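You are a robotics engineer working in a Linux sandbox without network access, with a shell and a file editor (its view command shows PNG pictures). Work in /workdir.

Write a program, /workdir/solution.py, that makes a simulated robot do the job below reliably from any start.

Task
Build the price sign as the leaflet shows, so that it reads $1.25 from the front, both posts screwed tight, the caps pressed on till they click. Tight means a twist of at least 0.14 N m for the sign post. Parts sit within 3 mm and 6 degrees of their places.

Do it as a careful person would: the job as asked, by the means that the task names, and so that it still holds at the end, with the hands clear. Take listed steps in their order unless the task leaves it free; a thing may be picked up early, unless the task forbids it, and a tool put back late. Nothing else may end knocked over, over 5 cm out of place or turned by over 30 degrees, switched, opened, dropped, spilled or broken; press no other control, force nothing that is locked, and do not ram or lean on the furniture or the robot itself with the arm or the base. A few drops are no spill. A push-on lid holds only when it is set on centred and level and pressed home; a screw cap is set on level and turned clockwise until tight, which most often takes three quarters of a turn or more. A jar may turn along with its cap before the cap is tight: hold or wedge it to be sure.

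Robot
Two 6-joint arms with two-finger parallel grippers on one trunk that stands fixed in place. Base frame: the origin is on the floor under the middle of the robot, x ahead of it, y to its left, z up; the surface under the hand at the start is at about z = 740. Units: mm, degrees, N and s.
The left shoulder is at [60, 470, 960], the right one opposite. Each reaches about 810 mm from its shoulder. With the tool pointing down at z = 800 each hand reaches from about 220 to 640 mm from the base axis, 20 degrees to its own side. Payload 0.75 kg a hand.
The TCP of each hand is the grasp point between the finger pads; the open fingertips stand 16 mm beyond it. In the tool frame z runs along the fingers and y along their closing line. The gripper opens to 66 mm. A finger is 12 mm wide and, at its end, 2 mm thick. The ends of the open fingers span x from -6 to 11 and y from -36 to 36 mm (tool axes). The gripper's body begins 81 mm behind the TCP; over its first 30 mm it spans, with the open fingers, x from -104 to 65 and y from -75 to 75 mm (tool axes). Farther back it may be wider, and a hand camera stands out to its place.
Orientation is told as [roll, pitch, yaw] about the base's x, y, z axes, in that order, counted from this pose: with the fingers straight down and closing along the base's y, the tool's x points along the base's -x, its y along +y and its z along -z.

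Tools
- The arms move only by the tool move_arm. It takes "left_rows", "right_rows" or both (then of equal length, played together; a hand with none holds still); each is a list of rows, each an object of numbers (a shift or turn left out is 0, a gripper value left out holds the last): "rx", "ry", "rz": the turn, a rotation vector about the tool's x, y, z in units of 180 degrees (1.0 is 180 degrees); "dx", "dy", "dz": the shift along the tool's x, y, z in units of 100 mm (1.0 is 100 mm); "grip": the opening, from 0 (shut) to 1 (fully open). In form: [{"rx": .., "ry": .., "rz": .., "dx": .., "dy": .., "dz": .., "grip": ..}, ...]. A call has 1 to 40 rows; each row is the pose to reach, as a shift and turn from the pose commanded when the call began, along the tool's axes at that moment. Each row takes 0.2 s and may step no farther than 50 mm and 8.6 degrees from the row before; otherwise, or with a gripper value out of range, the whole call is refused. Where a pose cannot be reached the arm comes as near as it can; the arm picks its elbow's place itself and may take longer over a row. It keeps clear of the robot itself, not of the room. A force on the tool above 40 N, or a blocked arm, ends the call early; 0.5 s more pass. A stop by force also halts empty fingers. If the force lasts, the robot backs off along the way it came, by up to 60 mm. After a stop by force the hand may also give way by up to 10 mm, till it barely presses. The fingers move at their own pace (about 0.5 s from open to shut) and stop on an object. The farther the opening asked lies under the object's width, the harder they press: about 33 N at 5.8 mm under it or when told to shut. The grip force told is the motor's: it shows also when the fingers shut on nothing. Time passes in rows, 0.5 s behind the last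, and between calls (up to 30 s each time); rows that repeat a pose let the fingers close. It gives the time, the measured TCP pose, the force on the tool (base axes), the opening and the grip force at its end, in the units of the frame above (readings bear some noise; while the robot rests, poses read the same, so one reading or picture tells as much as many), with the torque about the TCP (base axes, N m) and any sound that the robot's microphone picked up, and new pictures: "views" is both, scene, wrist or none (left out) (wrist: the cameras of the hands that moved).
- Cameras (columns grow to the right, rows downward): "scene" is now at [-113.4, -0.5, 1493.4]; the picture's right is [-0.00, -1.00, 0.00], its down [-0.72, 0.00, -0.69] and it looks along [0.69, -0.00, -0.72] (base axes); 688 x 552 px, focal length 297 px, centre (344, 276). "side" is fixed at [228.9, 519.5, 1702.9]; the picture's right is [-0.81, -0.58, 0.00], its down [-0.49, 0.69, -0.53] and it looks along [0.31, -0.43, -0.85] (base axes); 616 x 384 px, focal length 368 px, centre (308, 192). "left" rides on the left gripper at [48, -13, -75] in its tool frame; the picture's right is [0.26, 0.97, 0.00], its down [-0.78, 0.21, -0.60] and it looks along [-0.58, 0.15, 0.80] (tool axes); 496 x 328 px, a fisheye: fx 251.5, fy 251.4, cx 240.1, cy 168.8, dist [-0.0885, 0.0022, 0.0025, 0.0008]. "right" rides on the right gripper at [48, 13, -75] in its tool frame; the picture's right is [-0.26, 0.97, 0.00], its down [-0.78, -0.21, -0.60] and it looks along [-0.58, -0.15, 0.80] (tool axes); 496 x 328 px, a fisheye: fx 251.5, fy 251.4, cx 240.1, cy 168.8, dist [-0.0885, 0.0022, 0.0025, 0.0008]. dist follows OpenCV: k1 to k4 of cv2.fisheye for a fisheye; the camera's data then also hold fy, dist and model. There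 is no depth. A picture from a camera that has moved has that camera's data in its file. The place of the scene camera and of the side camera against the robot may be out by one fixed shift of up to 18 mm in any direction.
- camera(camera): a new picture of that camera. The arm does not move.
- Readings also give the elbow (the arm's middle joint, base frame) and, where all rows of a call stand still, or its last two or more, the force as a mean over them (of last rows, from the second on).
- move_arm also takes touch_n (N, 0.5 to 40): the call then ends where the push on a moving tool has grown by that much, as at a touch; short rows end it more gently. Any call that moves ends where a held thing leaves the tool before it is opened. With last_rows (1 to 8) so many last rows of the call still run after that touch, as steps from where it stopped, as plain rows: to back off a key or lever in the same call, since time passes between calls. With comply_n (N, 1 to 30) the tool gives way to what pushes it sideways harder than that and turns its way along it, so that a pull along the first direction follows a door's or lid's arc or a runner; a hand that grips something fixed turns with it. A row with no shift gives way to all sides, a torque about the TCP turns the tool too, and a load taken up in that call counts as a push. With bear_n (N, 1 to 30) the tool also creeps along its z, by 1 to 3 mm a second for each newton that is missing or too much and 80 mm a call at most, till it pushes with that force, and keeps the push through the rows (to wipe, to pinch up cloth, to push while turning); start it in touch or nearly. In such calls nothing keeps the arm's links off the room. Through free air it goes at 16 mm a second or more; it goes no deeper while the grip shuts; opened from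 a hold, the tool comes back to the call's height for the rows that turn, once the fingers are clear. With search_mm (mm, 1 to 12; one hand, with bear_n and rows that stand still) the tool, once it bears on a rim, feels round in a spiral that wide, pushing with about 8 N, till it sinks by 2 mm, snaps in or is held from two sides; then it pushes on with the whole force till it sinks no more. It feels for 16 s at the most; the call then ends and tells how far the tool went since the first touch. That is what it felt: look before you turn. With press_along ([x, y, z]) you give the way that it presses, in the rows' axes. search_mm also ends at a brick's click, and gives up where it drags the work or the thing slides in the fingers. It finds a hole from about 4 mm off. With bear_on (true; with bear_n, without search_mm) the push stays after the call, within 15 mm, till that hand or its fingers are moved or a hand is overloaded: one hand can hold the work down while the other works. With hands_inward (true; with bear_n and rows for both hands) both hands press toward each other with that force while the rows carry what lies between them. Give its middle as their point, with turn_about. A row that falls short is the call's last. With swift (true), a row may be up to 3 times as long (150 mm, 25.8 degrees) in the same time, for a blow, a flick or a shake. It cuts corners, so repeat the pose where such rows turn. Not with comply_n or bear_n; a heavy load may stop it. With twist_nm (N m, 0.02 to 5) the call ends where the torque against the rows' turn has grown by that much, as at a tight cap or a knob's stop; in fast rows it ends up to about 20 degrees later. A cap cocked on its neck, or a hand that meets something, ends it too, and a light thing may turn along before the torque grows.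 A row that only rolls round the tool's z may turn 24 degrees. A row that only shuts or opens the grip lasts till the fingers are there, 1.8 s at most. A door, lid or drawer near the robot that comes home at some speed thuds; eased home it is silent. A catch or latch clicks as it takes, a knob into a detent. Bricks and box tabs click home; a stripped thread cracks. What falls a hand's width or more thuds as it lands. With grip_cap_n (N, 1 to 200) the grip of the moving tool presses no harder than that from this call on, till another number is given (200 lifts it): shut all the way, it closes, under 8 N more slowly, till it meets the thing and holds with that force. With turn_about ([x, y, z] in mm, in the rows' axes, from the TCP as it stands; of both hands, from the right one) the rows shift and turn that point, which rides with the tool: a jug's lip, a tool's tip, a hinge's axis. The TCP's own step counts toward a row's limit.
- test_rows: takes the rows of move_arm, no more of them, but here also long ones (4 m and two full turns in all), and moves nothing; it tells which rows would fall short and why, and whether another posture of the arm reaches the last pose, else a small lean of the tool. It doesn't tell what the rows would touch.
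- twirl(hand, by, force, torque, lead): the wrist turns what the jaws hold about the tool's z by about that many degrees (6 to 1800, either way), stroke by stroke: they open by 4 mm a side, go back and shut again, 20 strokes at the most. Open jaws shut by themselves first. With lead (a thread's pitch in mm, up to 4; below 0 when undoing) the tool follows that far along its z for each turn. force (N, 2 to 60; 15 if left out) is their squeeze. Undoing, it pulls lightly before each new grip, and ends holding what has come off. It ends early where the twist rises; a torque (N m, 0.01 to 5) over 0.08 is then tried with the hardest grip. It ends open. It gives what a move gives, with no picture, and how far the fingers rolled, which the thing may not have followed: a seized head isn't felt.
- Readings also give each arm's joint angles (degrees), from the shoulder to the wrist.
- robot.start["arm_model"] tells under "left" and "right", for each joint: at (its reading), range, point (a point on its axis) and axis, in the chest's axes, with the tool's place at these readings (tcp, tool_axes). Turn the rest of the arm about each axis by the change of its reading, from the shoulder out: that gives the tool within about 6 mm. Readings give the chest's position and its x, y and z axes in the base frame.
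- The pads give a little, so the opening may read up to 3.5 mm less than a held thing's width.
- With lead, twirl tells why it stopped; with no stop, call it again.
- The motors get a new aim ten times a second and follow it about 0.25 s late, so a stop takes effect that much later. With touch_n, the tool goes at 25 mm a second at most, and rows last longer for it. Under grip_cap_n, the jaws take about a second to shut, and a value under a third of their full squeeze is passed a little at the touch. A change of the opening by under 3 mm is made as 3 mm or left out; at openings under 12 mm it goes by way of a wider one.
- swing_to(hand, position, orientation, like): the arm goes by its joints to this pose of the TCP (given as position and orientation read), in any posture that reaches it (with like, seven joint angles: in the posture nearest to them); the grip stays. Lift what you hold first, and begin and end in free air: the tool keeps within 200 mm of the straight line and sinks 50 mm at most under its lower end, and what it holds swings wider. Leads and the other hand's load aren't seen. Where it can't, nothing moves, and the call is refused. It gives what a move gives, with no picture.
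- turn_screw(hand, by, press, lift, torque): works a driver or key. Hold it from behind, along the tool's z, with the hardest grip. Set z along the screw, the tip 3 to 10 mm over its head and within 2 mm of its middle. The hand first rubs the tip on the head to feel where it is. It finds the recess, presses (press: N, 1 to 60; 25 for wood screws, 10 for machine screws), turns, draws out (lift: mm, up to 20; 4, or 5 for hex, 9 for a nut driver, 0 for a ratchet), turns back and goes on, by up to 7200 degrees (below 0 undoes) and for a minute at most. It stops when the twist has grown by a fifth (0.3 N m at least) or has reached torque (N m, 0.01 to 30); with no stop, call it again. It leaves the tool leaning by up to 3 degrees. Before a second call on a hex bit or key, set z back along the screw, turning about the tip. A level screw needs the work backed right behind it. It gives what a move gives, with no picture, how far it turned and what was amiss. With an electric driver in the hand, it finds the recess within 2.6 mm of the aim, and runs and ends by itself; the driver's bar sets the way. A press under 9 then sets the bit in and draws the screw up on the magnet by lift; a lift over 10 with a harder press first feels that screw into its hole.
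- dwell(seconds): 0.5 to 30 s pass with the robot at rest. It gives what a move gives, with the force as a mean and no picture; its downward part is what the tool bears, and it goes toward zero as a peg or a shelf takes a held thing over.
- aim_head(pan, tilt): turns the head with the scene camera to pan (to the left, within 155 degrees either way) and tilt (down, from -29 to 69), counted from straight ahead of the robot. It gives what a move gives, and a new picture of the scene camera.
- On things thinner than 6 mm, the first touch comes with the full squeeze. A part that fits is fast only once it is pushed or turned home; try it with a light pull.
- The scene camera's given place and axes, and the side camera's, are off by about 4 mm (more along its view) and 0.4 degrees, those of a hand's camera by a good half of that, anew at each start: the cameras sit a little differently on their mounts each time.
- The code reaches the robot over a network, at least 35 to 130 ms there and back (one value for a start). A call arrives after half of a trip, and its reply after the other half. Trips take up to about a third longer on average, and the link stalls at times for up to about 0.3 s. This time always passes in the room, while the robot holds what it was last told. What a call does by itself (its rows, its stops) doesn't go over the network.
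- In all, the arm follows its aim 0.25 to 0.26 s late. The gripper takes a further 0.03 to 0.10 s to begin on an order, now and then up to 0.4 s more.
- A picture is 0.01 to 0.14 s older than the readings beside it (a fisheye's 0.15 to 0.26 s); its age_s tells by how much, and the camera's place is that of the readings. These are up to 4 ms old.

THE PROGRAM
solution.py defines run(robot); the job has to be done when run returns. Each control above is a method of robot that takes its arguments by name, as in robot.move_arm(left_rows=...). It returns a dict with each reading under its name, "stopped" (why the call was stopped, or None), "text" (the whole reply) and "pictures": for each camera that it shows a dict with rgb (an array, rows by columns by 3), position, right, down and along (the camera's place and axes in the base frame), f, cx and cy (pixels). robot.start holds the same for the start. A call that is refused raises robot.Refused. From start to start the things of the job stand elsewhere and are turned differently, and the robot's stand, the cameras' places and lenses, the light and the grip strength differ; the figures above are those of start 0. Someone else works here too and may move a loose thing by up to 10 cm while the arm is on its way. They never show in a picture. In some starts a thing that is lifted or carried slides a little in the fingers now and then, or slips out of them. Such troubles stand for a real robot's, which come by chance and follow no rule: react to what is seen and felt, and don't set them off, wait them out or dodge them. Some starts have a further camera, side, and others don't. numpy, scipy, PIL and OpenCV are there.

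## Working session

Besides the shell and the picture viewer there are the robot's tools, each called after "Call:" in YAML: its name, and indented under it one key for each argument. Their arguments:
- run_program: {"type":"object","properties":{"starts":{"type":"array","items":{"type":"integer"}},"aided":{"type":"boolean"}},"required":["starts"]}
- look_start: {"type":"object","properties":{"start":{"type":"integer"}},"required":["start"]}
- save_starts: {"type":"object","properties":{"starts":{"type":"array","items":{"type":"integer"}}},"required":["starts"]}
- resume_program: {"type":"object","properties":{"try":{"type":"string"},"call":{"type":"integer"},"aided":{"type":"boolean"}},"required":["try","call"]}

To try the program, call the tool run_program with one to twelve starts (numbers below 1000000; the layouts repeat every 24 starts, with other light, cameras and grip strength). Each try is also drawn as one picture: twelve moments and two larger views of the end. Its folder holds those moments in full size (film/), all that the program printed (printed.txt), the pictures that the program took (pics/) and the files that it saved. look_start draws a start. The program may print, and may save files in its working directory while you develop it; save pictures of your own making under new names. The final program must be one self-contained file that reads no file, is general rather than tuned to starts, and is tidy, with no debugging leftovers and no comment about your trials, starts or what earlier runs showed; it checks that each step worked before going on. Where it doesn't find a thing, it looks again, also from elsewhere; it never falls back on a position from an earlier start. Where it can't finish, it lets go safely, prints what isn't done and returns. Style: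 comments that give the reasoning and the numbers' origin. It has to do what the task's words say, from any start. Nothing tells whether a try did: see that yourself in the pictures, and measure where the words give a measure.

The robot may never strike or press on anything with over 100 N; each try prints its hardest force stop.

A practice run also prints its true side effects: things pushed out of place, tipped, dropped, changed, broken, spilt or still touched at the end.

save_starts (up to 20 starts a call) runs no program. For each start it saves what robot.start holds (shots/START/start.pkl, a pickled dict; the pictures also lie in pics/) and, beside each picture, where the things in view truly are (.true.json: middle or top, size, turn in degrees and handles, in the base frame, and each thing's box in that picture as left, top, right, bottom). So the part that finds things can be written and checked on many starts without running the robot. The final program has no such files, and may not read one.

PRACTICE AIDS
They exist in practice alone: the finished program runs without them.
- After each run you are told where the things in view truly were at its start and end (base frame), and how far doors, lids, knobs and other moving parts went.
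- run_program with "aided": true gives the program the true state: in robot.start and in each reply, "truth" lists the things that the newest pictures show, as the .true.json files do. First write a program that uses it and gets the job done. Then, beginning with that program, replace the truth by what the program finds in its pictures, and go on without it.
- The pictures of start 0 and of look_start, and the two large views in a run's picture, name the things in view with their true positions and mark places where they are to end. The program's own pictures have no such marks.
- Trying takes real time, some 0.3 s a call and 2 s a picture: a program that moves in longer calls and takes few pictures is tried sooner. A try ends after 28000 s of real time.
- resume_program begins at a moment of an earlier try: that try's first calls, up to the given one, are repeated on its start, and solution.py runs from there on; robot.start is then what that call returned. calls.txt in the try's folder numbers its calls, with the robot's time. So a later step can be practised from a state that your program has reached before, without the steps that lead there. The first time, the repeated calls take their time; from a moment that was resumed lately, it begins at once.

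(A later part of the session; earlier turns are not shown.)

```bash
cd /workdir && ls && diff -r src bak/src024 | head -300
```

```text
audit.py
bak
bundle.pkl
bundle.py
bundle2.py
capfit.pkl
caplooks.pkl
dead.py
dev.py
ed.py
ex1.py
ex2.py
ex3.py
ex4.py
ex5.py
ex6.py
ex7.py
ex8.py
ex9.py
exlib.py
faces.pkl
jb.py
lay.py
lg.py
looks13.pkl
m1.txt
m2.txt
mk.py
mock.py
mockall.sh
mounts.pkl
mv.py
mv13.pkl
mv16.pkl
pics
pulls.pkl
refine.py
rp.py
runs
seq
seq.py
shots
solution.py
src
st.py
start0
t1.py
t10.py
t100.py
t101.py
t11.py
t12.py
t13.py
t14.py
t15.py
t16.py
t17.py
t18.py
t19.py
t2.py
t20.py
t21.py
t22.py
t23.py
t24.py
t25.py
t26.py
t27.py
t28.py
t29.py
t3.py
t30.py
t31.py
t32.py
t33.py
t34.py
t35.py
t36.py
t37.py
t38.py
t39.py
t4.py
t40.py
t41.py
t42.py
t43.py
t44.py
t45.py
t46.py
t47.py
t48.py
t49.py
t5.py
t50.py
t51.py
t52.py
t53.py
t54.py
t55.py
t56.py
t6.py
t60.py
t61.py
t62.py
t63.py
t64.py
t65.py
t66.py
t67.py
t7.py
t70.py
t71.py
t72.py
t73.py
t74.py
t75.py
t76.py
t77.py
t78.py
t79.py
t8.py
t80.py
t81.py
t82.py
t83.py
t84.py
t85.py
t86.py
t87.py
t88.py
t89.py
t9.py
t90.py
t91.py
t92.py
t93.py
t94.py
t95.py
t96.py
t97.py
t98.py
t99.py
tile.py
tj.py
v
views.pkl
zoom.py
diff -r src/b_shapes.py bak/src024/b_shapes.py
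5c5
< BLUE, YELLOW, RED, DARK, WHITE, CHROME, SLATE, SILVER = range(8)
---
> BLUE, YELLOW, RED, DARK, WHITE, CHROME, SLATE = range(7)
diff -r src/c_view.py bak/src024/c_view.py
19c19
<                      0 * r, blue + 0.3 * dark, blue], -1)
---
>                      0 * r, blue + 0.3 * dark], -1)
110,111d109
<         # A fallen post shades off into its own shadow, so only its hue has an edge.
<         light = np.where(self.stuff[:, None, None] == SILVER, 255 ** GAMMA * unit(light), light)
145,147c143,145
<         start = np.array([0.0, 0.25, 0.06, -5.0, 4.0, -9.0, -1.75, -0.25])[stuff]
<         width = np.array([0.12, 0.15, 0.08, 0.35, 0.4, 1.0, 0.12, 0.12])[stuff]
<         drop = np.array([0.12, 0.15, 0.1, 0.25, 0.2, 1.0, 0.1, 0.07])[stuff]
---
>         start = np.array([0.0, 0.25, 0.06, -5.0, 4.0, -9.0, -1.75])[stuff]
>         width = np.array([0.12, 0.15, 0.08, 0.35, 0.4, 1.0, 0.12])[stuff]
>         drop = np.array([0.12, 0.15, 0.1, 0.25, 0.2, 1.0, 0.1])[stuff]
diff -r src/e_parts.py bak/src024/e_parts.py
44,48d43
< def post_shape(stuff):
<     steps = (13, 0, POST_FOOT), (6.5, POST_FOOT, POST_SHOULDER), (3.95, POST_SHOULDER, POST_TOP)
<     return functools.reduce(lambda shape, step: shape.drum(0, 0, *step, stuff), steps, Shape())
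< 
< 
78,79c73,74
<     "post": post_shape(CHROME),
<     "fallen post": post_shape(SILVER),  # it mirrors the grey ceiling instead of the table
---
>     "post": Shape().drum(0, 0, 13, 0, POST_FOOT, CHROME).drum(0, 0, 6.5, POST_FOOT, POST_SHOULDER, CHROME)
>     .drum(0, 0, 3.95, POST_SHOULDER, POST_TOP, CHROME),
diff -r src/f_belief.py bak/src024/f_belief.py
32a33
>         self.shape = SHAPES.get(kind)
39,42d39
< 
<     @property
<     def shape(self):
<         return SHAPES["fallen post" if self.kind == "post" and self.pose[2, 2] < 0.5 else self.kind]
diff -r src/i_finding.py bak/src024/i_finding.py
19,21c19
<     # Unlike the walls and the table's glare, which are as grey, a fallen post is narrow.
<     silver = ramp(cv2.morphologyEx(b - r, cv2.MORPH_TOPHAT, np.ones((27, 27))), 0.1, 0.22) * ramp(r, -0.5, -0.25)
<     return {BLUE: blue, RED: red, YELLOW: yellow, DARK: grey * (1 - blue) * (1 - red), CHROME: silver * (1 - blue)}
---
>     return {BLUE: blue, RED: red, YELLOW: yellow, WHITE: ramp(b, 0.2, 0.4) * (1 - blue), DARK: grey * (1 - blue) * (1 - red)}
79c77
<     """A standing post mirrors the table: the few (score, pose) at which its sides fall best on edges."""
---
>     """Chrome has no colour of its own: the few (score, pose) at which a post's sides fall best on edges."""
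106,117c104
< # A post that has fallen over rests on the upper edge of its foot and on its tip.
< FALLEN = pose((0, 0, 16.4), rot_y(94.9))
< 
< 
< def resting(place):
<     """The nearest pose in which a thing stands on the table or, if it is not upright, lies there as a fallen post."""
<     if place[2, 2] > 0.9:
<         return standing(*place[:2, 3], yaw_of(place))
<     return standing(*place[:2, 3], yaw_of(place @ inverse(FALLEN))) @ FALLEN
< 
< 
< # For each kind: its stuff, points that show this stuff, and how it may rest on the table.
---
> # For each kind: its stuff, points that show this stuff, and how it may stand on the table.
130,131c117
<     "post": (CHROME, scattered([(0, y, z) for z in range(2, 146, 5) for y in ((-6, 0, 6) if z < POST_FOOT else (0,))]),
<              [turn @ FALLEN for turn in turns(range(0, 360, 3))]),
---
>     "post": (CHROME, None, None),
136c122
<             "cap": (RED,), "header card": (RED, DARK), "foot card": (DARK,), "post": ()}
---
>             "cap": (RED,), "header card": (RED, WHITE, DARK), "foot card": (WHITE, DARK), "post": ()}
195c181
<         self.head, self.views, self.tiles = None, [], {}
---
>         self.head, self.views = None, []
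223d208
<         found = []
229,231c214
<             found = post_sightings(view, camera, hidden, grid, 8)
<             if not self.tiles:  # nothing has been touched yet, so none has fallen
<                 return found
---
>             return post_sightings(view, camera, hidden, grid, 8)
233c216
<         return found + colour_sightings(view, camera, view.likeness[stuff], hidden, points, rests, TABLE_GRID, 5)
---
>         return colour_sightings(view, camera, view.likeness[stuff], hidden, points, rests, TABLE_GRID, 5)
237c220,221
<         hiders, old, finds = self.hiders(camera, body, True), (body.parent, body.place), []
---
>         hiders, shape = self.hiders(camera, body, True), self.whole(body)
>         old, finds = (body.parent, body.place), []
241c225
<             match = self.belief.match(view, camera, body, hiders, shape=self.whole(body))
---
>             match = self.belief.match(view, camera, body, hiders, shape=shape)
244c228
<             if share > (0.76 if body.shape is SHAPES["post"] else 0.5) and share + score > 1.1:
---
>             if share > (0.76 if body.kind == "post" else 0.5) and share + score > 1.1:
257,258c241,242
<         self.lay(body, resting(place), 10.0 + length(place[:3, 3] - camera.pose[:3, 3]) / 200, 2.5)
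<         match = self.belief.match(view, camera, body, hiders, shape=self.whole(body))
---
>         self.lay(body, standing(*place[:2, 3], yaw_of(place)), 10.0 + length(place[:3, 3] - camera.pose[:3, 3]) / 200, 2.5)
>         match = self.belief.match(view, camera, body, hiders, shape=shape)
288c272
<             body.checked |= shares[body] > (0.68 if body.shape is SHAPES["post"] else 0.55)
---
>             body.checked |= shares[body] > (0.68 if body.kind == "post" else 0.55)
diff -r src/j_handling.py bak/src024/j_handling.py
43,45c43
<        for yaw in COMPASS for pitch in (25, 45, 60, 75, -45, -60, -75)]
<     # A fallen one is taken near its centre of weight, with the fingertips short of the table.
<     + [Grip((0, 0, 60), 90 - 90 * way, way * pitch, 9, 12.6, 30, 6) for way in (1, -1) for pitch in (45, 55, 65, 75)],
---
>        for yaw in COMPASS for pitch in (25, 45, 60, 75, -45, -60, -75)],
diff -r src/m_build.py bak/src024/m_build.py
17c17,18
<         self.base, self.chosen, self.turned, self.snapped = None, {}, collections.Counter(), {}
---
>         self.base, self.tiles = None, {}
>         self.chosen, self.turned, self.snapped = {}, collections.Counter(), {}
```

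```bash
cd /workdir && wc -l src/[a-z]_*.py && cat src/j_handling.py && cat t101.py
```

```text
   168 src/a_geom.py
   176 src/b_shapes.py
   193 src/c_view.py
    59 src/d_hand.py
    92 src/e_parts.py
   149 src/f_belief.py
   236 src/g_arm.py
   234 src/h_room.py
   373 src/i_finding.py
   319 src/j_handling.py
   226 src/k_site.py
   204 src/l_fitting.py
   274 src/m_build.py
    98 src/n_job.py
  2801 total
# ---------------------------------------------------------------------------
# Handling: choosing a grip that serves at both ends of a move, taking, and setting down.
# ---------------------------------------------------------------------------

COMPASS = range(0, 360, 30)


class Grip:
    """The tool's pose in a part's frame: point lies between the pads, depth mm from the TCP toward the tips."""

    def __init__(self, point, yaw, pitch, depth, width, gape, cost, lean=0.0):
        self.point, self.yaw, self.pitch, self.width, self.cost = np.array(point, float), yaw, pitch, width, cost
        self.opening = width + gape
        self.place = pose(point, tool_axes(yaw, pitch)) @ pose((-PAD_MIDDLE, 0, -depth))
        # Leaning is for the approach alone; the shutting fingers set the part square again.
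        self.approach = pose(point, tool_axes(yaw, pitch) @ rot_x(lean)) @ pose((-PAD_MIDDLE, 0, -depth))


def rail_grips():
    """Near its ends the hand may also lean about the rail, which reaches some 40 mm farther."""
    return [Grip((x, 0, 11 + abs(lean) / 4.5), yaw, pitch, depth, 21, 20 - abs(lean) / 3,
                 abs(x) / 30 + abs(pitch) / 25 + (pitch < 0) + depth / 3 + abs(lean) / 4, lean)
            for x in (0, -20, 20, -50, 50, -80, 80) for yaw in (0, 180)
            for pitch in (0, 15, 30, 45, 58, -15, -30, -45) for depth in (9, 12)
            for lean in ((0, -7, 7, -13, 13) if abs(x) == 80 and depth == 9 else (0,))]


def tile_grips(width):
    """By the edges from the front: only a tool that points forward reaches the rack's back row."""
    return [Grip((0, 0, 66), 90, pitch, 10.5, width, 11, abs(pitch - 44) / 6) for pitch in range(26, 57, 6)]


def card_grips(height, xs, pitches):
    """By the faces. The stand is at the end of the arm's reach, but a leaning hand pries at the card in its slot."""
    return [Grip((x, 0, height), yaw, pitch, 8, 4, 18, abs(x) / 30 + abs(pitch) / 30 + abs(lean), lean)
            for x in xs for yaw in (0, 180) for pitch in pitches for lean in (0, -2, 2, -3.5, 3.5, -5, 5, -7, 7)]


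GRIPS = {
    # Upright, the post's axis is the wrist's, so that a roll of the wrist screws it in.
    "post": [Grip((2, 0, 93) @ rot_z(-yaw) * (-1, -1, 1), yaw, 0, 0, 12.6, 26, 0) for yaw in COMPASS]
    + [Grip((0, 0, 78), yaw, pitch, 4, 12.6, 26, 1 + abs(pitch) / 30 + (pitch < 0))
       for yaw in COMPASS for pitch in (25, 45, 60, 75, -45, -60, -75)]
    # A fallen one is taken near its centre of weight, with the fingertips short of the table.
    + [Grip((0, 0, 60), 90 - 90 * way, way * pitch, 9, 12.6, 30, 6) for way in (1, -1) for pitch in (45, 55, 65, 75)],
    "cap": [Grip((0, 0, 7), yaw, pitch, depth, 20, 20, pitch / 15 + depth / 3)
            for yaw in COMPASS for pitch in (0, 15, 30, 45) for depth in (12, 14)],
    "tile rail": rail_grips(),
    "grooved rail": rail_grips(),
    "tile": tile_grips(36),
    "point tile": tile_grips(20),
    "header card": card_grips(71, (0, -25, 25), range(-45, 46, 15)),
    "foot card": card_grips(43, (0,), (0,)),
}


class Errand:
    """Where a part is to go: poses that are equally good, the height of the straight way down to them,
    the hands that may bring it, and the grips that suit."""

    def __init__(self, places, rise, hands=HANDS, suits=lambda grip: True, play=8.0):
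        self.places, self.rise, self.hands, self.suits, self.play = places, rise, hands, suits, play


def spun(kind, place):
    """The poses in which a part looks the same."""
    turns = COMPASS if kind in ROUND else (0, 180) if kind.endswith("rail") else (0,)
    return [place @ pose(R=rot_z(angle)) for angle in turns]


def stands(part):
    """Whether it can stand on the table by itself, as tiles and cards cannot."""
    return not part.kind.endswith(("tile", "card"))


def stand_off(shape, grip):
    """How far back along its fingers the tool must be to have them 20 mm clear of the part."""
    points = carry(inverse(grip.place), shape.skin)
    return FINGERTIP + 20 - min(points[np.abs(points[:, 0]) < 25, 2].min(), 0)


def state_of(place):
    return np.array([*place[:2, 3], yaw_of(place)])


def footprint(body):
    """Points of a thing's outline on the table."""
    return carry(body.pose, body.shape.skin)[:, :2]


class Handling(Finding):
    def ease(self, arm, tools, obstacles, opening, part):
        """How comfortable these tool poses are (larger is better), or None if one is not possible.
        A part that cannot be set down in a better place may use up the margins, at a price."""
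        least_reserve, least_room = (0, 1.0) if stands(part) else (-5, -1.5)
        postures = []
        for T in tools:
            postures.append(arm.aim(T, 1))
            if reserve(postures[-1]) < least_reserve or np.abs(postures[-1] - postures[0]).max() > 70:
                return None
        room, spare = 16.0, min(20, *map(reserve, postures))
        for q, T in zip(postures, tools):
            solids = arm.solids(q, opening, T)
            if above_table(solids[:2]) < 1.2 or above_table(solids[2:]) < 10:
                return None
            # The fingers' place is known best, so they may come closest.
            room = min(room, clearance(solids[2:], obstacles, room + 4) - 4, clearance(solids[:2], obstacles, room))
            if room < least_room:
                return None
        return room / 5 + spare / 6 + 3 * min(room - 1, 0) + min(spare, 0) - 3 * (room < 1 or spare < 0)

    def ease_of_taking(self, arm, part, place, grip):
        tool = place @ grip.approach
        tools = [tool, tool @ pose((0, 0, -stand_off(part.shape, grip))), shifted(tool, 25 * UP)]
        return self.ease(arm, tools, self.obstacles(arm, [part], other_arm=False), grip.opening, part)

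    def easiest_place(self, arm, part, grip, errand):
        obstacles, best = self.obstacles(arm, [part], other_arm=False), (None, None)
        for place in errand.places:
            tool = place @ grip.place
            tools = [tool, shifted(tool, errand.rise * UP), tool @ pose((0, 0, -stand_off(part.shape, grip) + 15))]
            ease = self.ease(arm, tools, obstacles, grip.width + errand.play, part)
            if ease is not None:
                # Of equally easy poses the one that leaves the wrist near the middle of its range.
                ease -= abs(arm.aim(tool, 1)[5]) / 200 if part.kind in ROUND else 0
                best = max(best, (ease, place), key=lambda pair: -99 if pair[0] is None else pair[0])
        return best

    def takings(self, part, place, errand, most):
        """The best few (score, arm, grip) with which the part can be taken from a place."""
        found = []
        for grip in sorted(filter(errand.suits, GRIPS[part.kind]), key=lambda grip: grip.cost):
            if len(found) >= most and grip.cost > 6.6 - sorted(score for score, _, _ in found)[-most]:
                break  # no ease can make up for this cost
            for hand in errand.hands:
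                ease = self.ease_of_taking(self.arms[hand], part, place, grip)
                if ease is not None:
                    roll = self.arms[hand].aim(place @ grip.approach, 1)[5]
                    found.append((ease - grip.cost - abs(roll) / 150, self.arms[hand], grip))
        return sorted(found, key=lambda item: -item[0])

    def choose(self, part, errand, takings, tries=4):
        """The (arm, grip, place) that is best over both ends, or None."""
        found = []
        for score, arm, grip in takings:
            ease, place = self.easiest_place(arm, part, grip, errand)
            if ease is not None:
                found.append((score + ease, arm, grip, place))
                if len(found) >= tries:
                    break
        return max(found, key=lambda item: item[0])[1:] if found else None

    def spots(self, part, keep_clear, toward):
        """Free places on the table, those nearest to a point first."""
        others = [footprint(body) for body in self.bodies if body is not part and body.parent is None]
        taken = cKDTree(np.vstack(others + [keep_clear]))
        yaws = (0,) if part.kind in ROUND else range(-90, 90, 15)
        grid = itertools.product(range(240, 580, 20), range(-360, 620, 20), yaws)
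        outline, berth = part.shape.skin[part.shape.skin[:, 2] == 0][::3], 55 if part.kind in ROUND else 28
        for x, y, yaw in sorted(grid, key=lambda spot: length(spot[:2] - np.array(toward))):
            points = carry(standing(x, y, yaw), outline)[:, :2]
            if points[:, 0].min() > 215 and points[:, 1].min() > -400 and taken.query(points)[0].min() > berth:
                yield standing(x, y, yaw)

    def relocate(self, part, keep_clear, toward, then=None):
        """Sets a part down near a point, if possible where it can be taken for the errand that follows."""
        takings, fallback = self.ways_to_take(part, Errand([], 0), 12)[:30], None
        for spot in itertools.islice(self.spots(part, keep_clear, toward), 150):
            step = self.choose(part, Errand(spun(part.kind, spot), 30, play=20), takings, 2)
            fallback = fallback or step
            if step and (then is None or self.choose(part, then, self.takings(part, spot, then, 2), 1)):
                break
        else:
            step = fallback
        if step is None:
            raise Stuck("the %s cannot be moved from where it is" % part.kind)
        arm, grip, place = step
        self.take(arm, part, grip)
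        self.set_down(arm, grip, place)

    def ways_to_take(self, part, errand, most):
        if part.missing:
            raise Stuck("the %s is not found" % part.kind)
        if isinstance(part.parent, Arm):
            arm = part.parent
            return [(0.0, arm, arm.hold)] if arm.hand in errand.hands and errand.suits(arm.hold) else []
        return self.takings(part, part.pose, errand, most)

    def plan(self, part, errand):
        return self.choose(part, errand, self.ways_to_take(part, errand, 4))

    def fetch(self, part, errand, keep_clear, toward):
        """Takes a part in a grip that suits the errand, if need be after setting it down within reach."""
        for _ in range(3):
            step = self.plan(part, errand)
            if step:
                self.take(step[0], part, step[1])
                return step
            if not stands(part):
                break
            self.relocate(part, keep_clear, toward, errand)
        raise Stuck("no grip on the %s suits" % part.kind)

    def steer(self, arm, goal, shift, angle, tries=2):
        """Small moves until the tool is within so many mm and degrees of a pose. Tells whether it was so at once."""
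        for done in range(tries):
            miss = gap(arm.pose, goal)
            if length(miss[:3]) < shift and length(miss[3:]) < angle:
                return done == 0
            self.slide(arm, goal, 40)
        return False

    def confirm(self, part, *arms):
        if self.look(*arms).get(part, 0.0) < SEEN:
            # The next look is to search more widely.
            self.belief.loosen(part, self.slack(part))
            part.checked = False
            raise Stuck("the %s is not where it was" % part.kind)

    def approach(self, arm, goal, distances, opening=None):
        """Travels to the first of these distances from which goal(distance) can be reached, and gives it."""
        for distance in distances:
            if reserve(arm.aim(goal(distance))) > -3:
                break
        self.travel(arm, goal(distance), opening, distance)
        return distance

    def close_in(self, arm, part, grip):
        """Brings the open fingers round a part, looking twice on the way."""
        away = stand_off(part.shape, grip)

        def goal(back=0.0):
            return part.pose @ grip.approach @ pose((0, 0, -back))

        self.approach(arm, goal, (away + 15, away, away - 10), FULL_OPENING)
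        self.confirm(part, arm)
        self.slide(arm, goal(away - 12), 70, grip.opening)
        self.confirm(part, arm)
        self.steer(arm, goal(away - 12), 2.0, 2.0)
        if self.slide(arm, goal(), 50):
            raise Stuck("the fingers ran into something at the %s" % part.kind)
        self.steer(arm, goal(), 1.2, 1.2)

    def clasp(self, arm, grip, what):
        self.grip(arm, 0)
        if not grip.width - 3.5 < arm.opening < grip.width + 2:
            shut = arm.opening
            self.grip(arm, grip.opening)
            raise Stuck("the fingers shut to %.1f mm on the %s" % (shut, what))

    def take(self, arm, part, grip):
        if arm.held is not part:
            self.close_in(arm, part, grip)
            self.clasp(arm, grip, part.kind)
            self.belief.attach(part, arm)
            arm.held, arm.hold = part, grip
            self.square_up(arm, grip)
            self.lift(arm)
        self.check_hold(arm)

    def lift(self, arm):
        """Lifts the held part straight up, till it is clear of what it stood in or hung on."""
        part, obstacles = arm.held, self.obstacles(arm, other_arm=False)
        clear = (h for h in range(25, 140, 10) if clearance([(part.shape, shifted(part.pose, h * UP))], obstacles, 4) >= 4)
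        height = next(clear, 25)
        for share in (1.0, 0.75, 0.55):
            path = self.line(arm, shifted(arm.pose, share * height * UP))
            if path:
                return self.follow(arm, path, 50, free=False)

    def square_up(self, arm, grip):
        """The pads have centred the part and turned its faces to theirs."""
        part = arm.held
        seat = part.place @ grip.place
        ideal = pose((seat[0, 3], 0, seat[2, 3]), rot_y(turn_of(seat[:3, :3])[1])) @ inverse(grip.place)
        self.belief.put(part, arm, ideal, np.zeros(6))
        self.belief.loosen(part, spread_about(grip.place, sigmas((1.2, 0.4, 1.2), (0.7, 2.0, 0.7)) * flushness(part)))

    def holds(self, arm):
        """A post that has sunk between the pads may be held by its pin, which is 5 mm thinner."""
        return arm.held is not None and arm.opening > max(arm.hold.width - 6, 0.8)

    def check_hold(self, arm, *eyes, jolted=True):
        if not self.holds(arm):
            raise Stuck("the %s has slipped out" % arm.held.kind)
        self.belief.loosen(arm.held, self.slack(arm.held) / (9 if jolted else 60))
        self.confirm(arm.held, arm, *eyes)

    def tool_for(self, arm, place):
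        """The tool's pose that brings the held part to a place."""
        return place @ inverse(arm.held.place)

    def let_go(self, arm, opening):
        part, arm.held = arm.held, None
        self.grip(arm, opening)
        self.belief.attach(part, None, sigmas(1.0, 1.0))

    def back_off(self, arm, by):
        """Draws the hand back along its fingers, or more steeply if that would bring it near a standing post."""
        posts = [(POST_BERTH[False], post.pose) for post in self.all("post")
                 if post.parent is None and length((post.pose - arm.pose)[:2, 3]) > 25]
        needed = clearance(arm.solids(), posts, 6) - 1
        for share, steepness in itertools.product((1.0, 0.7, 0.4), (0, 1, 9)):
            path = self.line(arm, shifted(arm.pose, by * share * unit(steepness * UP - arm.pose[:3, 2])))
            if path and all(clearance(arm.solids(q), posts, 6) >= needed for q in path):
                return self.follow(arm, path, 80)

    def set_down(self, arm, grip, place):
        part = arm.held
        self.travel(arm, self.tool_for(arm, shifted(place, 25 * UP)))
        self.check_hold(arm)
        self.slide(arm, self.tool_for(arm, shifted(place, 5 * UP)), 50)
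        self.slide(arm, self.tool_for(arm, shifted(place, -1.5 * UP)), 25, free=False)
        self.let_go(arm, grip.opening)
        self.lay(part, standing(*state_of(part.pose)), 3.5, 1.5)
        self.back_off(arm, stand_off(part.shape, grip))
        self.confirm(part, arm)


# mock: fallen posts. python t101.py seed count
exec(open('mock.py').read().split("if __name__")[0])
patch(); rng=np.random.default_rng(int(sys.argv[1])); done=0
while done<int(sys.argv[2]):
    s=int(rng.integers(24)); R=world(s,Job,int(sys.argv[1])); R.base.place=standing(*SITE)
    post=R.all('post')[0]; post.place=standing(*(post.place[:2,3]+rng.normal(0,40,2)),rng.uniform(0,360))@FALLEN
    oth=[(b.shape,b.pose) for b in R.bodies if b is not post]
    if clearance([(post.shape,post.pose)],oth+FIXTURES,5)<1 or any(clearance([(R.base.shape,R.base.pose)],[o],5)<5 for o in oth if o[0] is not R.base.shape): continue
    done+=1; R.chosen['post',STUD_X]=post; LOG.clear(); at=post.pose.copy(); t=time.process_time(); err=''
    try: R.mount_post(STUD_X)
    except Stuck as e: err='STUCK '+str(e)+' '+' '.join(f.name for f in traceback.extract_tb(e.__traceback__)[2:])
    print(s,at[:2,3].round(),at[:2,2].round(1),'room %.0f'%clearance([(SHAPES['post'],at)],oth,99),'cpu %.0f'%(time.process_time()-t),' '.join(LOG[:3]),err,flush=True)
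```

```bash
cd /workdir && mkdir -p bak/src_fallen && cp src/[a-z]_*.py bak/src_fallen/ && cp bak/src024/[a-z]_*.py src/ && diff -rq src bak/src024; cat src/a_geom.py src/b_shapes.py
```

```text
"""Builds the price sign so that it reads $1.25.

The arms are soft and lie millimetres from where they read, while the slots and bores have less than one
millimetre of play. So nothing is done by the readings alone: the parts' edges are fitted to the hand cameras'
pictures, one filter turns these fits into the true places of parts and hands, and each part is steered into its
seat while both cameras watch. The base is first slid to where both arms reach it; then the leaflet's steps
follow in their order, each checked by a look, the grip's width, the twist or the click, and tried again if it failed.
"""
import collections
import functools
import itertools

import cv2
import numpy as np
from scipy.spatial import ConvexHull, cKDTree
from scipy.spatial.transform import Rotation

# ---------------------------------------------------------------------------
# Poses and the arms' kinematics. Lengths are mm, angles degrees, poses 4 x 4.
# ---------------------------------------------------------------------------

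HANDS = ("left", "right")
OTHER = {"left": "right", "right": "left"}
TABLE = 740.0
DOWN = np.diag([-1.0, 1.0, -1.0])  # the tool's axes at orientation [0, 0, 0]
UP = np.array([0.0, 0.0, 1.0])

# Link lengths: robot.start["arm_model"] turned back to zero readings.
SHOULDER = {"left": np.array([60.0, 470.0, 960.0]), "right": np.array([60.0, -470.0, 960.0])}
ROLL_SIGN = {"left": -1.0, "right": 1.0}
UPPER_ARM = np.array([59.6, 0.0, 300.0])
FOREARM = 300.0
WRIST_TO_TCP = 199.8


def rot_x(a):
    c, s = np.cos(np.radians(a)), np.sin(np.radians(a))
    return np.array([[1, 0, 0], [0, c, -s], [0, s, c]])


def rot_y(a):
    c, s = np.cos(np.radians(a)), np.sin(np.radians(a))
    return np.array([[c, 0, s], [0, 1, 0], [-s, 0, c]])


def rot_z(a):
    c, s = np.cos(np.radians(a)), np.sin(np.radians(a))
    return np.array([[c, -s, 0], [s, c, 0], [0, 0, 1]])


def turn(vector):
    return cv2.Rodrigues(np.radians(np.asarray(vector, float)))[0]


def turn_of(R):
    skew = np.array([R[2, 1] - R[1, 2], R[0, 2] - R[2, 0], R[1, 0] - R[0, 1]]) / 2
    sine, cosine = np.linalg.norm(skew), (np.trace(R) - 1) / 2
    if cosine < -0.9:
        return Rotation.from_matrix(R).as_rotvec(degrees=True)
    return np.degrees(skew * (np.arctan2(sine, cosine) / sine if sine > 1e-9 else 1.0))


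def pose(p=(0, 0, 0), R=None):
    T = np.eye(4)
    T[:3, 3] = p
    if R is not None:
        T[:3, :3] = R
    return T


def nudge(x):
    """The pose of a shift x[:3] and a turn x[3:]."""
    return pose(x[:3], turn(x[3:]))


def gap(A, B):
    """Shift and turn from A to B, in A's axes."""
    D = inverse(A) @ B
    return np.r_[D[:3, 3], turn_of(D[:3, :3])]


def inverse(T):
    return pose(-T[:3, :3].T @ T[:3, 3], T[:3, :3].T)


def carry(T, points):
    return np.asarray(points, float) @ T[:3, :3].T + T[:3, 3]


def shifted(T, by):
    return pose(T[:3, 3] + by, T[:3, :3])


def between(A, B, share):
    return A @ nudge(gap(A, B) * share)


def standing(x, y, yaw=0.0, z=TABLE):
    return pose((x, y, z), rot_z(yaw))


def yaw_of(T):
    return np.degrees(np.arctan2(T[1, 0], T[0, 0]))


def wrap(angle):
    return (angle + 180) % 360 - 180


def unit(v):
    v = np.asarray(v, float)
    return v / np.maximum(np.linalg.norm(v, axis=-1, keepdims=True), 1e-12)


def length(v):
    return np.linalg.norm(v, axis=-1)


def tool_axes(yaw=0.0, pitch=0.0):
    """Fingers down and turned by yaw, then tipped about their closing line to point along yaw."""
    return rot_z(yaw) @ rot_y(-pitch) @ DOWN


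def links(hand, q):
    """The poses of the upper arm, the forearm and the tool at the six joint angles q."""
    s = ROLL_SIGN[hand]
    upper = pose(SHOULDER[hand], rot_z(s * q[0]) @ rot_y(q[1]))
    fore = upper @ pose(UPPER_ARM, rot_y(q[2]) @ rot_z(s * q[3]))
    return upper, fore, fore @ pose(UP * FOREARM, rot_y(q[4]) @ rot_z(s * q[5])) @ pose(UP * WRIST_TO_TCP)


def forward(hand, q):
    return links(hand, q)[2]


def jacobian(hand, q):
    """The tool's shift and turn, in its own axes, for a degree of each joint."""
    s, (upper, fore, tool) = ROLL_SIGN[hand], links(hand, q)
    wrist = carry(fore, UP * FOREARM)
    axes = np.array([s * UP, upper[:3, 1], upper[:3, 1], s * fore[:3, 2], fore[:3, 1], s * tool[:3, 2]])
    levers = tool[:3, 3] - np.array([upper[:3, 3], upper[:3, 3], fore[:3, 3], wrist, wrist, wrist])
    return np.c_[np.radians(np.cross(axes, levers)) @ tool[:3, :3], axes @ tool[:3, :3]].T


def joints(hand, T):
    """Joint angles for a tool pose (elbow up, wrist bent down), or None beyond reach."""
    s = ROLL_SIGN[hand]
    w = T[:3, 3] - T[:3, 2] * WRIST_TO_TCP - SHOULDER[hand]
    upper, crank = length(UPPER_ARM), np.arctan2(UPPER_ARM[0], UPPER_ARM[2])
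    cosine = (w @ w - upper ** 2 - FOREARM ** 2) / (2 * upper * FOREARM)
    if abs(cosine) >= 1:
        return None
    bend = np.arccos(cosine)
    swing = np.degrees(np.arctan2(w[1], w[0]))
    shoulder = np.degrees(np.arctan2(np.hypot(w[0], w[1]), w[2]) - crank
                          - np.arctan2(FOREARM * np.sin(bend), upper + FOREARM * cosine))
    elbow = np.degrees(bend + crank)
    M = (rot_z(swing) @ rot_y(shoulder + elbow)).T @ T[:3, :3]
    return np.array([s * swing, shoulder, elbow, s * np.degrees(np.arctan2(M[1, 2], M[0, 2])),
                     np.degrees(np.arccos(np.clip(M[2, 2], -1, 1))),
                     s * np.degrees(np.arctan2(M[2, 1], -M[2, 0]))])


def read_pose(reply, hand):
    R = Rotation.from_euler("xyz", reply[hand + "_orientation"], degrees=True).as_matrix() @ DOWN
    return pose(reply[hand + "_position"], R)


# ---------------------------------------------------------------------------
# Shapes: the edges that a thing shows and the solids with which it hides others.
# ---------------------------------------------------------------------------

BLUE, YELLOW, RED, DARK, WHITE, CHROME, SLATE = range(7)
EDGE_STEP = 2.0


class Shape:
    """Edge samples (point, tangent, the normals of the two faces, stuff, is a hole's rim),
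    upright round bodies, whose outline depends on the viewpoint, and the solids that hide and collide."""

    def __init__(self):
        self.edges = np.zeros((0, 14))
        self.rounds = np.zeros((0, 7))  # x, y, radius, z, the normal's radial and z part, stuff
        self.hulls = []
        self.drums = []
        self.skin = np.zeros((0, 3))  # points on the solids
        self.grazing = 0.02  # the cosine at which a face must be seen for its edges to count

    def _add(self, points, tangents, first, second, stuff, hole=False):
        n = len(points)
        parts = [np.broadcast_to(v, (n, 3)) for v in (points, tangents, first, second)]
        self.edges = np.vstack([self.edges, np.hstack(parts + [np.tile([stuff, hole], (n, 1))])])

    def line(self, a, b, first, second, stuff, hole=False):
        a, b = np.array(a, float), np.array(b, float)
        n = max(1, int(length(b - a) / EDGE_STEP) - 1)
        shares = (np.arange(n) + 1) / (n + 1)
        self._add(a + shares[:, None] * (b - a), unit(b - a), unit(first), unit(second), stuff, hole)

    def rim(self, x, y, z, radius, facing, stuff, hole=False, step=EDGE_STEP):
        a = np.linspace(0, 2 * np.pi, max(16, int(2 * np.pi * radius / step)), endpoint=False)
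        out = np.c_[np.cos(a), np.sin(a), 0 * a]
        self._add(out * radius + (x, y, z), np.cross(UP, out), UP * facing, -out if hole else out, stuff, hole)

    def box(self, low, high, stuff):
        corners, axes = np.array([low, high], float), np.eye(3)
        for j, k in ((1, 2), (2, 0), (0, 1)):
            for u, v in itertools.product((0, 1), repeat=2):
                ends = corners.copy()
                ends[:, j], ends[:, k] = corners[u, j], corners[v, k]
                self.line(*ends, axes[j] * (2 * u - 1), axes[k] * (2 * v - 1), stuff)
        return self.block(*corners.T)

    def block(self, xs, ys, zs, step=6.0):
        return self.solid(list(itertools.product(xs, ys, zs)), step)

    def solid(self, corners, step=6.0):
        hull = ConvexHull(corners)
        self.hulls.append(np.unique(hull.equations.round(6), axis=0))
        pairs = {tuple(sorted(pair)) for face in hull.simplices for pair in itertools.combinations(face, 2)}
        for a, b in hull.points[np.array(sorted(pairs))]:
            self._cover(np.linspace(a, b, int(length(b - a) / step) + 2))
        return self

    def pillar(self, x, y, radius, low, high):
        self.drums.append((x, y, radius, low, high))
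        self._cover([(x + radius * np.cos(a), y + radius * np.sin(a), z) for a in np.arange(12) * np.pi / 6
                     for z in np.linspace(low, high, int((high - low) / 8) + 2)])
        return self

    def _cover(self, points):
        self.skin = np.unique(np.vstack([self.skin, points]).round(3), axis=0)
        self.low, self.high = self.skin.min(0), self.skin.max(0)

    def slot(self, x, y, z, long, wide, stuff):
        """Only its long sides: the chamfered ends seem to move with the light."""
        for s in (-1, 1):
            self.line((x - long / 2, y + s * wide / 2, z), (x + long / 2, y + s * wide / 2, z),
                      UP, (0, -s, 0), stuff, True)

    def lathe(self, x, y, profile, stuff):
        """A smooth round surface through the (radius, z) points of profile, listed upward."""
        profile = np.array(profile, float)
        along = unit(np.gradient(profile, axis=0))
        n = len(profile)
        self.rounds = np.vstack([self.rounds, np.c_[np.tile([x, y], (n, 1)), profile, along[:, 1], -along[:, 0],
                                                    np.full(n, stuff)]])

    def drum(self, x, y, radius, low, high, stuff):
        heights = np.linspace(low, high, max(4, int((high - low) / EDGE_STEP) + 1))[1:-1]
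        self.lathe(x, y, [(radius, z) for z in heights], stuff)
        self.rim(x, y, low, radius, -1, stuff)
        self.rim(x, y, high, radius, 1, stuff)
        return self.pillar(x, y, radius, low, high)

    def plate(self, outline, thick, stuff):
        """A card standing in the x-z plane; outline runs anticlockwise seen from the front (-y)."""
        points = np.array([(x, 0, z) for x, z in outline], float)
        half = np.array([0, thick / 2, 0])
        self.grazing = 0.3  # seen at a flatter angle, its lettering passes for its edge
        for a, b in zip(points, np.roll(points, -1, axis=0)):
            out = np.array([b[2] - a[2], 0, a[0] - b[0]])
            for s in (-1, 1):
                self.line(a + s * half, b + s * half, (0, s, 0), out, stuff)
        return self

    def join(self, other, at):
        """Takes on the edges of another shape, shifted to at, and what it hides."""
        x, y, z = at
        self.edges = np.vstack([self.edges, other.edges + np.r_[at, np.zeros(11)]])
        self.rounds = np.vstack([self.rounds, other.rounds + (x, y, 0, z, 0, 0, 0)])
        self.hulls += [np.c_[faces[:, :3], faces[:, 3] - faces[:, :3] @ at] for faces in other.hulls]
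        self.drums += [np.add(drum, (x, y, 0, z, z)) for drum in other.drums]

    def seen_from(self, eye):
        """Edges facing the eye: points, tangents, outward directions, stuff, kind (0 outline, 1 crease, 2 hole)."""
        P, T, A, B = (self.edges[:, i:i + 3] for i in (0, 3, 6, 9))
        sight = unit(eye - P)
        a, b = np.sum(A * sight, 1), np.sum(B * sight, 1)
        hole = self.edges[:, 13] > 0
        keep = np.where(hole, a > 0.15, np.maximum(a, b) > self.grazing)
        kind = np.where(hole, 2, np.minimum(a, b) > 0.02)
        # Across a crease or a hole's rim "outward" points from the first face to the second.
        out = np.where((kind == 0)[:, None], A + B, B - A * (kind == 1)[:, None])
        found = [np.c_[P, T, out, self.edges[:, 12], kind][keep]]
        x, y, radius, z, radial, rising, stuff = self.rounds.T
        far, bearing = np.hypot(eye[0] - x, eye[1] - y), np.arctan2(eye[1] - y, eye[0] - x)
        cosine = (radial * radius + rising * (z - eye[2])) / np.maximum(radial * far, 1e-6)
        for s in (-1, 1):
            angle = bearing + s * np.arccos(np.clip(cosine, -1, 1))
            P = np.c_[x + radius * np.cos(angle), y + radius * np.sin(angle), z]
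            N = np.c_[radial * np.cos(angle), radial * np.sin(angle), rising]
            found.append(np.c_[P, unit(np.cross(N, eye - P)), N, stuff, 0 * z][np.abs(cosine) < 1])
        return np.vstack(found)

    def hides(self, eye, points, grow):
        """Which of the points lie behind or in a solid that is grown by so many mm."""
        ray = points - eye
        ray = np.where(np.abs(ray) < 1e-9, 1e-9, ray)
        hidden = np.zeros(len(points), bool)
        for faces in self.hulls:
            rate = ray @ faces[:, :3].T
            t = (grow - faces[:, :3] @ eye - faces[:, 3]) / np.where(rate == 0, 1e-12, rate)
            enter, leave = np.where(rate < 0, t, -np.inf).max(1), np.where(rate < 0, np.inf, t).min(1)
            hidden |= (enter < np.minimum(leave, 1)) & (leave > 0)
        for x, y, radius, low, high in self.drums:
            offset = eye[:2] - (x, y)
            a, b = np.sum(ray[:, :2] ** 2, 1), ray[:, :2] @ offset
            square = b * b - a * (offset @ offset - (radius + grow) ** 2)
            root = np.sqrt(np.maximum(square, 0))
            t = np.stack([(low - grow - eye[2]) / ray[:, 2], (high + grow - eye[2]) / ray[:, 2]])
            enter, leave = np.maximum(t.min(0), (-b - root) / a), np.minimum(t.max(0), (-b + root) / a)
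            hidden |= (square > 0) & (enter < np.minimum(leave, 1)) & (leave > 0)
        return hidden

    def distance(self, points, far):
        """A lower bound of the points' least distance from the solids, at most far."""
        points = points[np.all((points > self.low - far) & (points < self.high + far), 1)]
        if not len(points):
            return far
        found = [(points @ faces[:, :3].T + faces[:, 3]).max(1).min() for faces in self.hulls]
        for x, y, radius, low, high in self.drums:
            found.append(np.maximum(length(points[:, :2] - (x, y)) - radius,
                                    np.abs(points[:, 2] - (low + high) / 2) - (high - low) / 2).min())
        return min(far, *found)


def clearance(ours, theirs, far):
    """The least distance, at most far, between two lists of (shape, pose)."""
    if not ours or not theirs:
        return far
    centres = np.array([carry(T, (shape.low + shape.high) / 2) for shape, T in theirs])
    radii = np.array([length(shape.high - shape.low) / 2 for shape, _ in theirs])
    for shape, T in ours:
        back = inverse(T)
        outside = np.maximum(np.maximum(shape.low - carry(back, centres), carry(back, centres) - shape.high), 0)
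        for i in np.flatnonzero(length(outside) - radii < far):
            other, there = theirs[i][0], back @ theirs[i][1]
            far = min(shape.distance(carry(there, other.skin), far), other.distance(carry(inverse(there), shape.skin), far))
            if far < -5:
                return far
    return far
```

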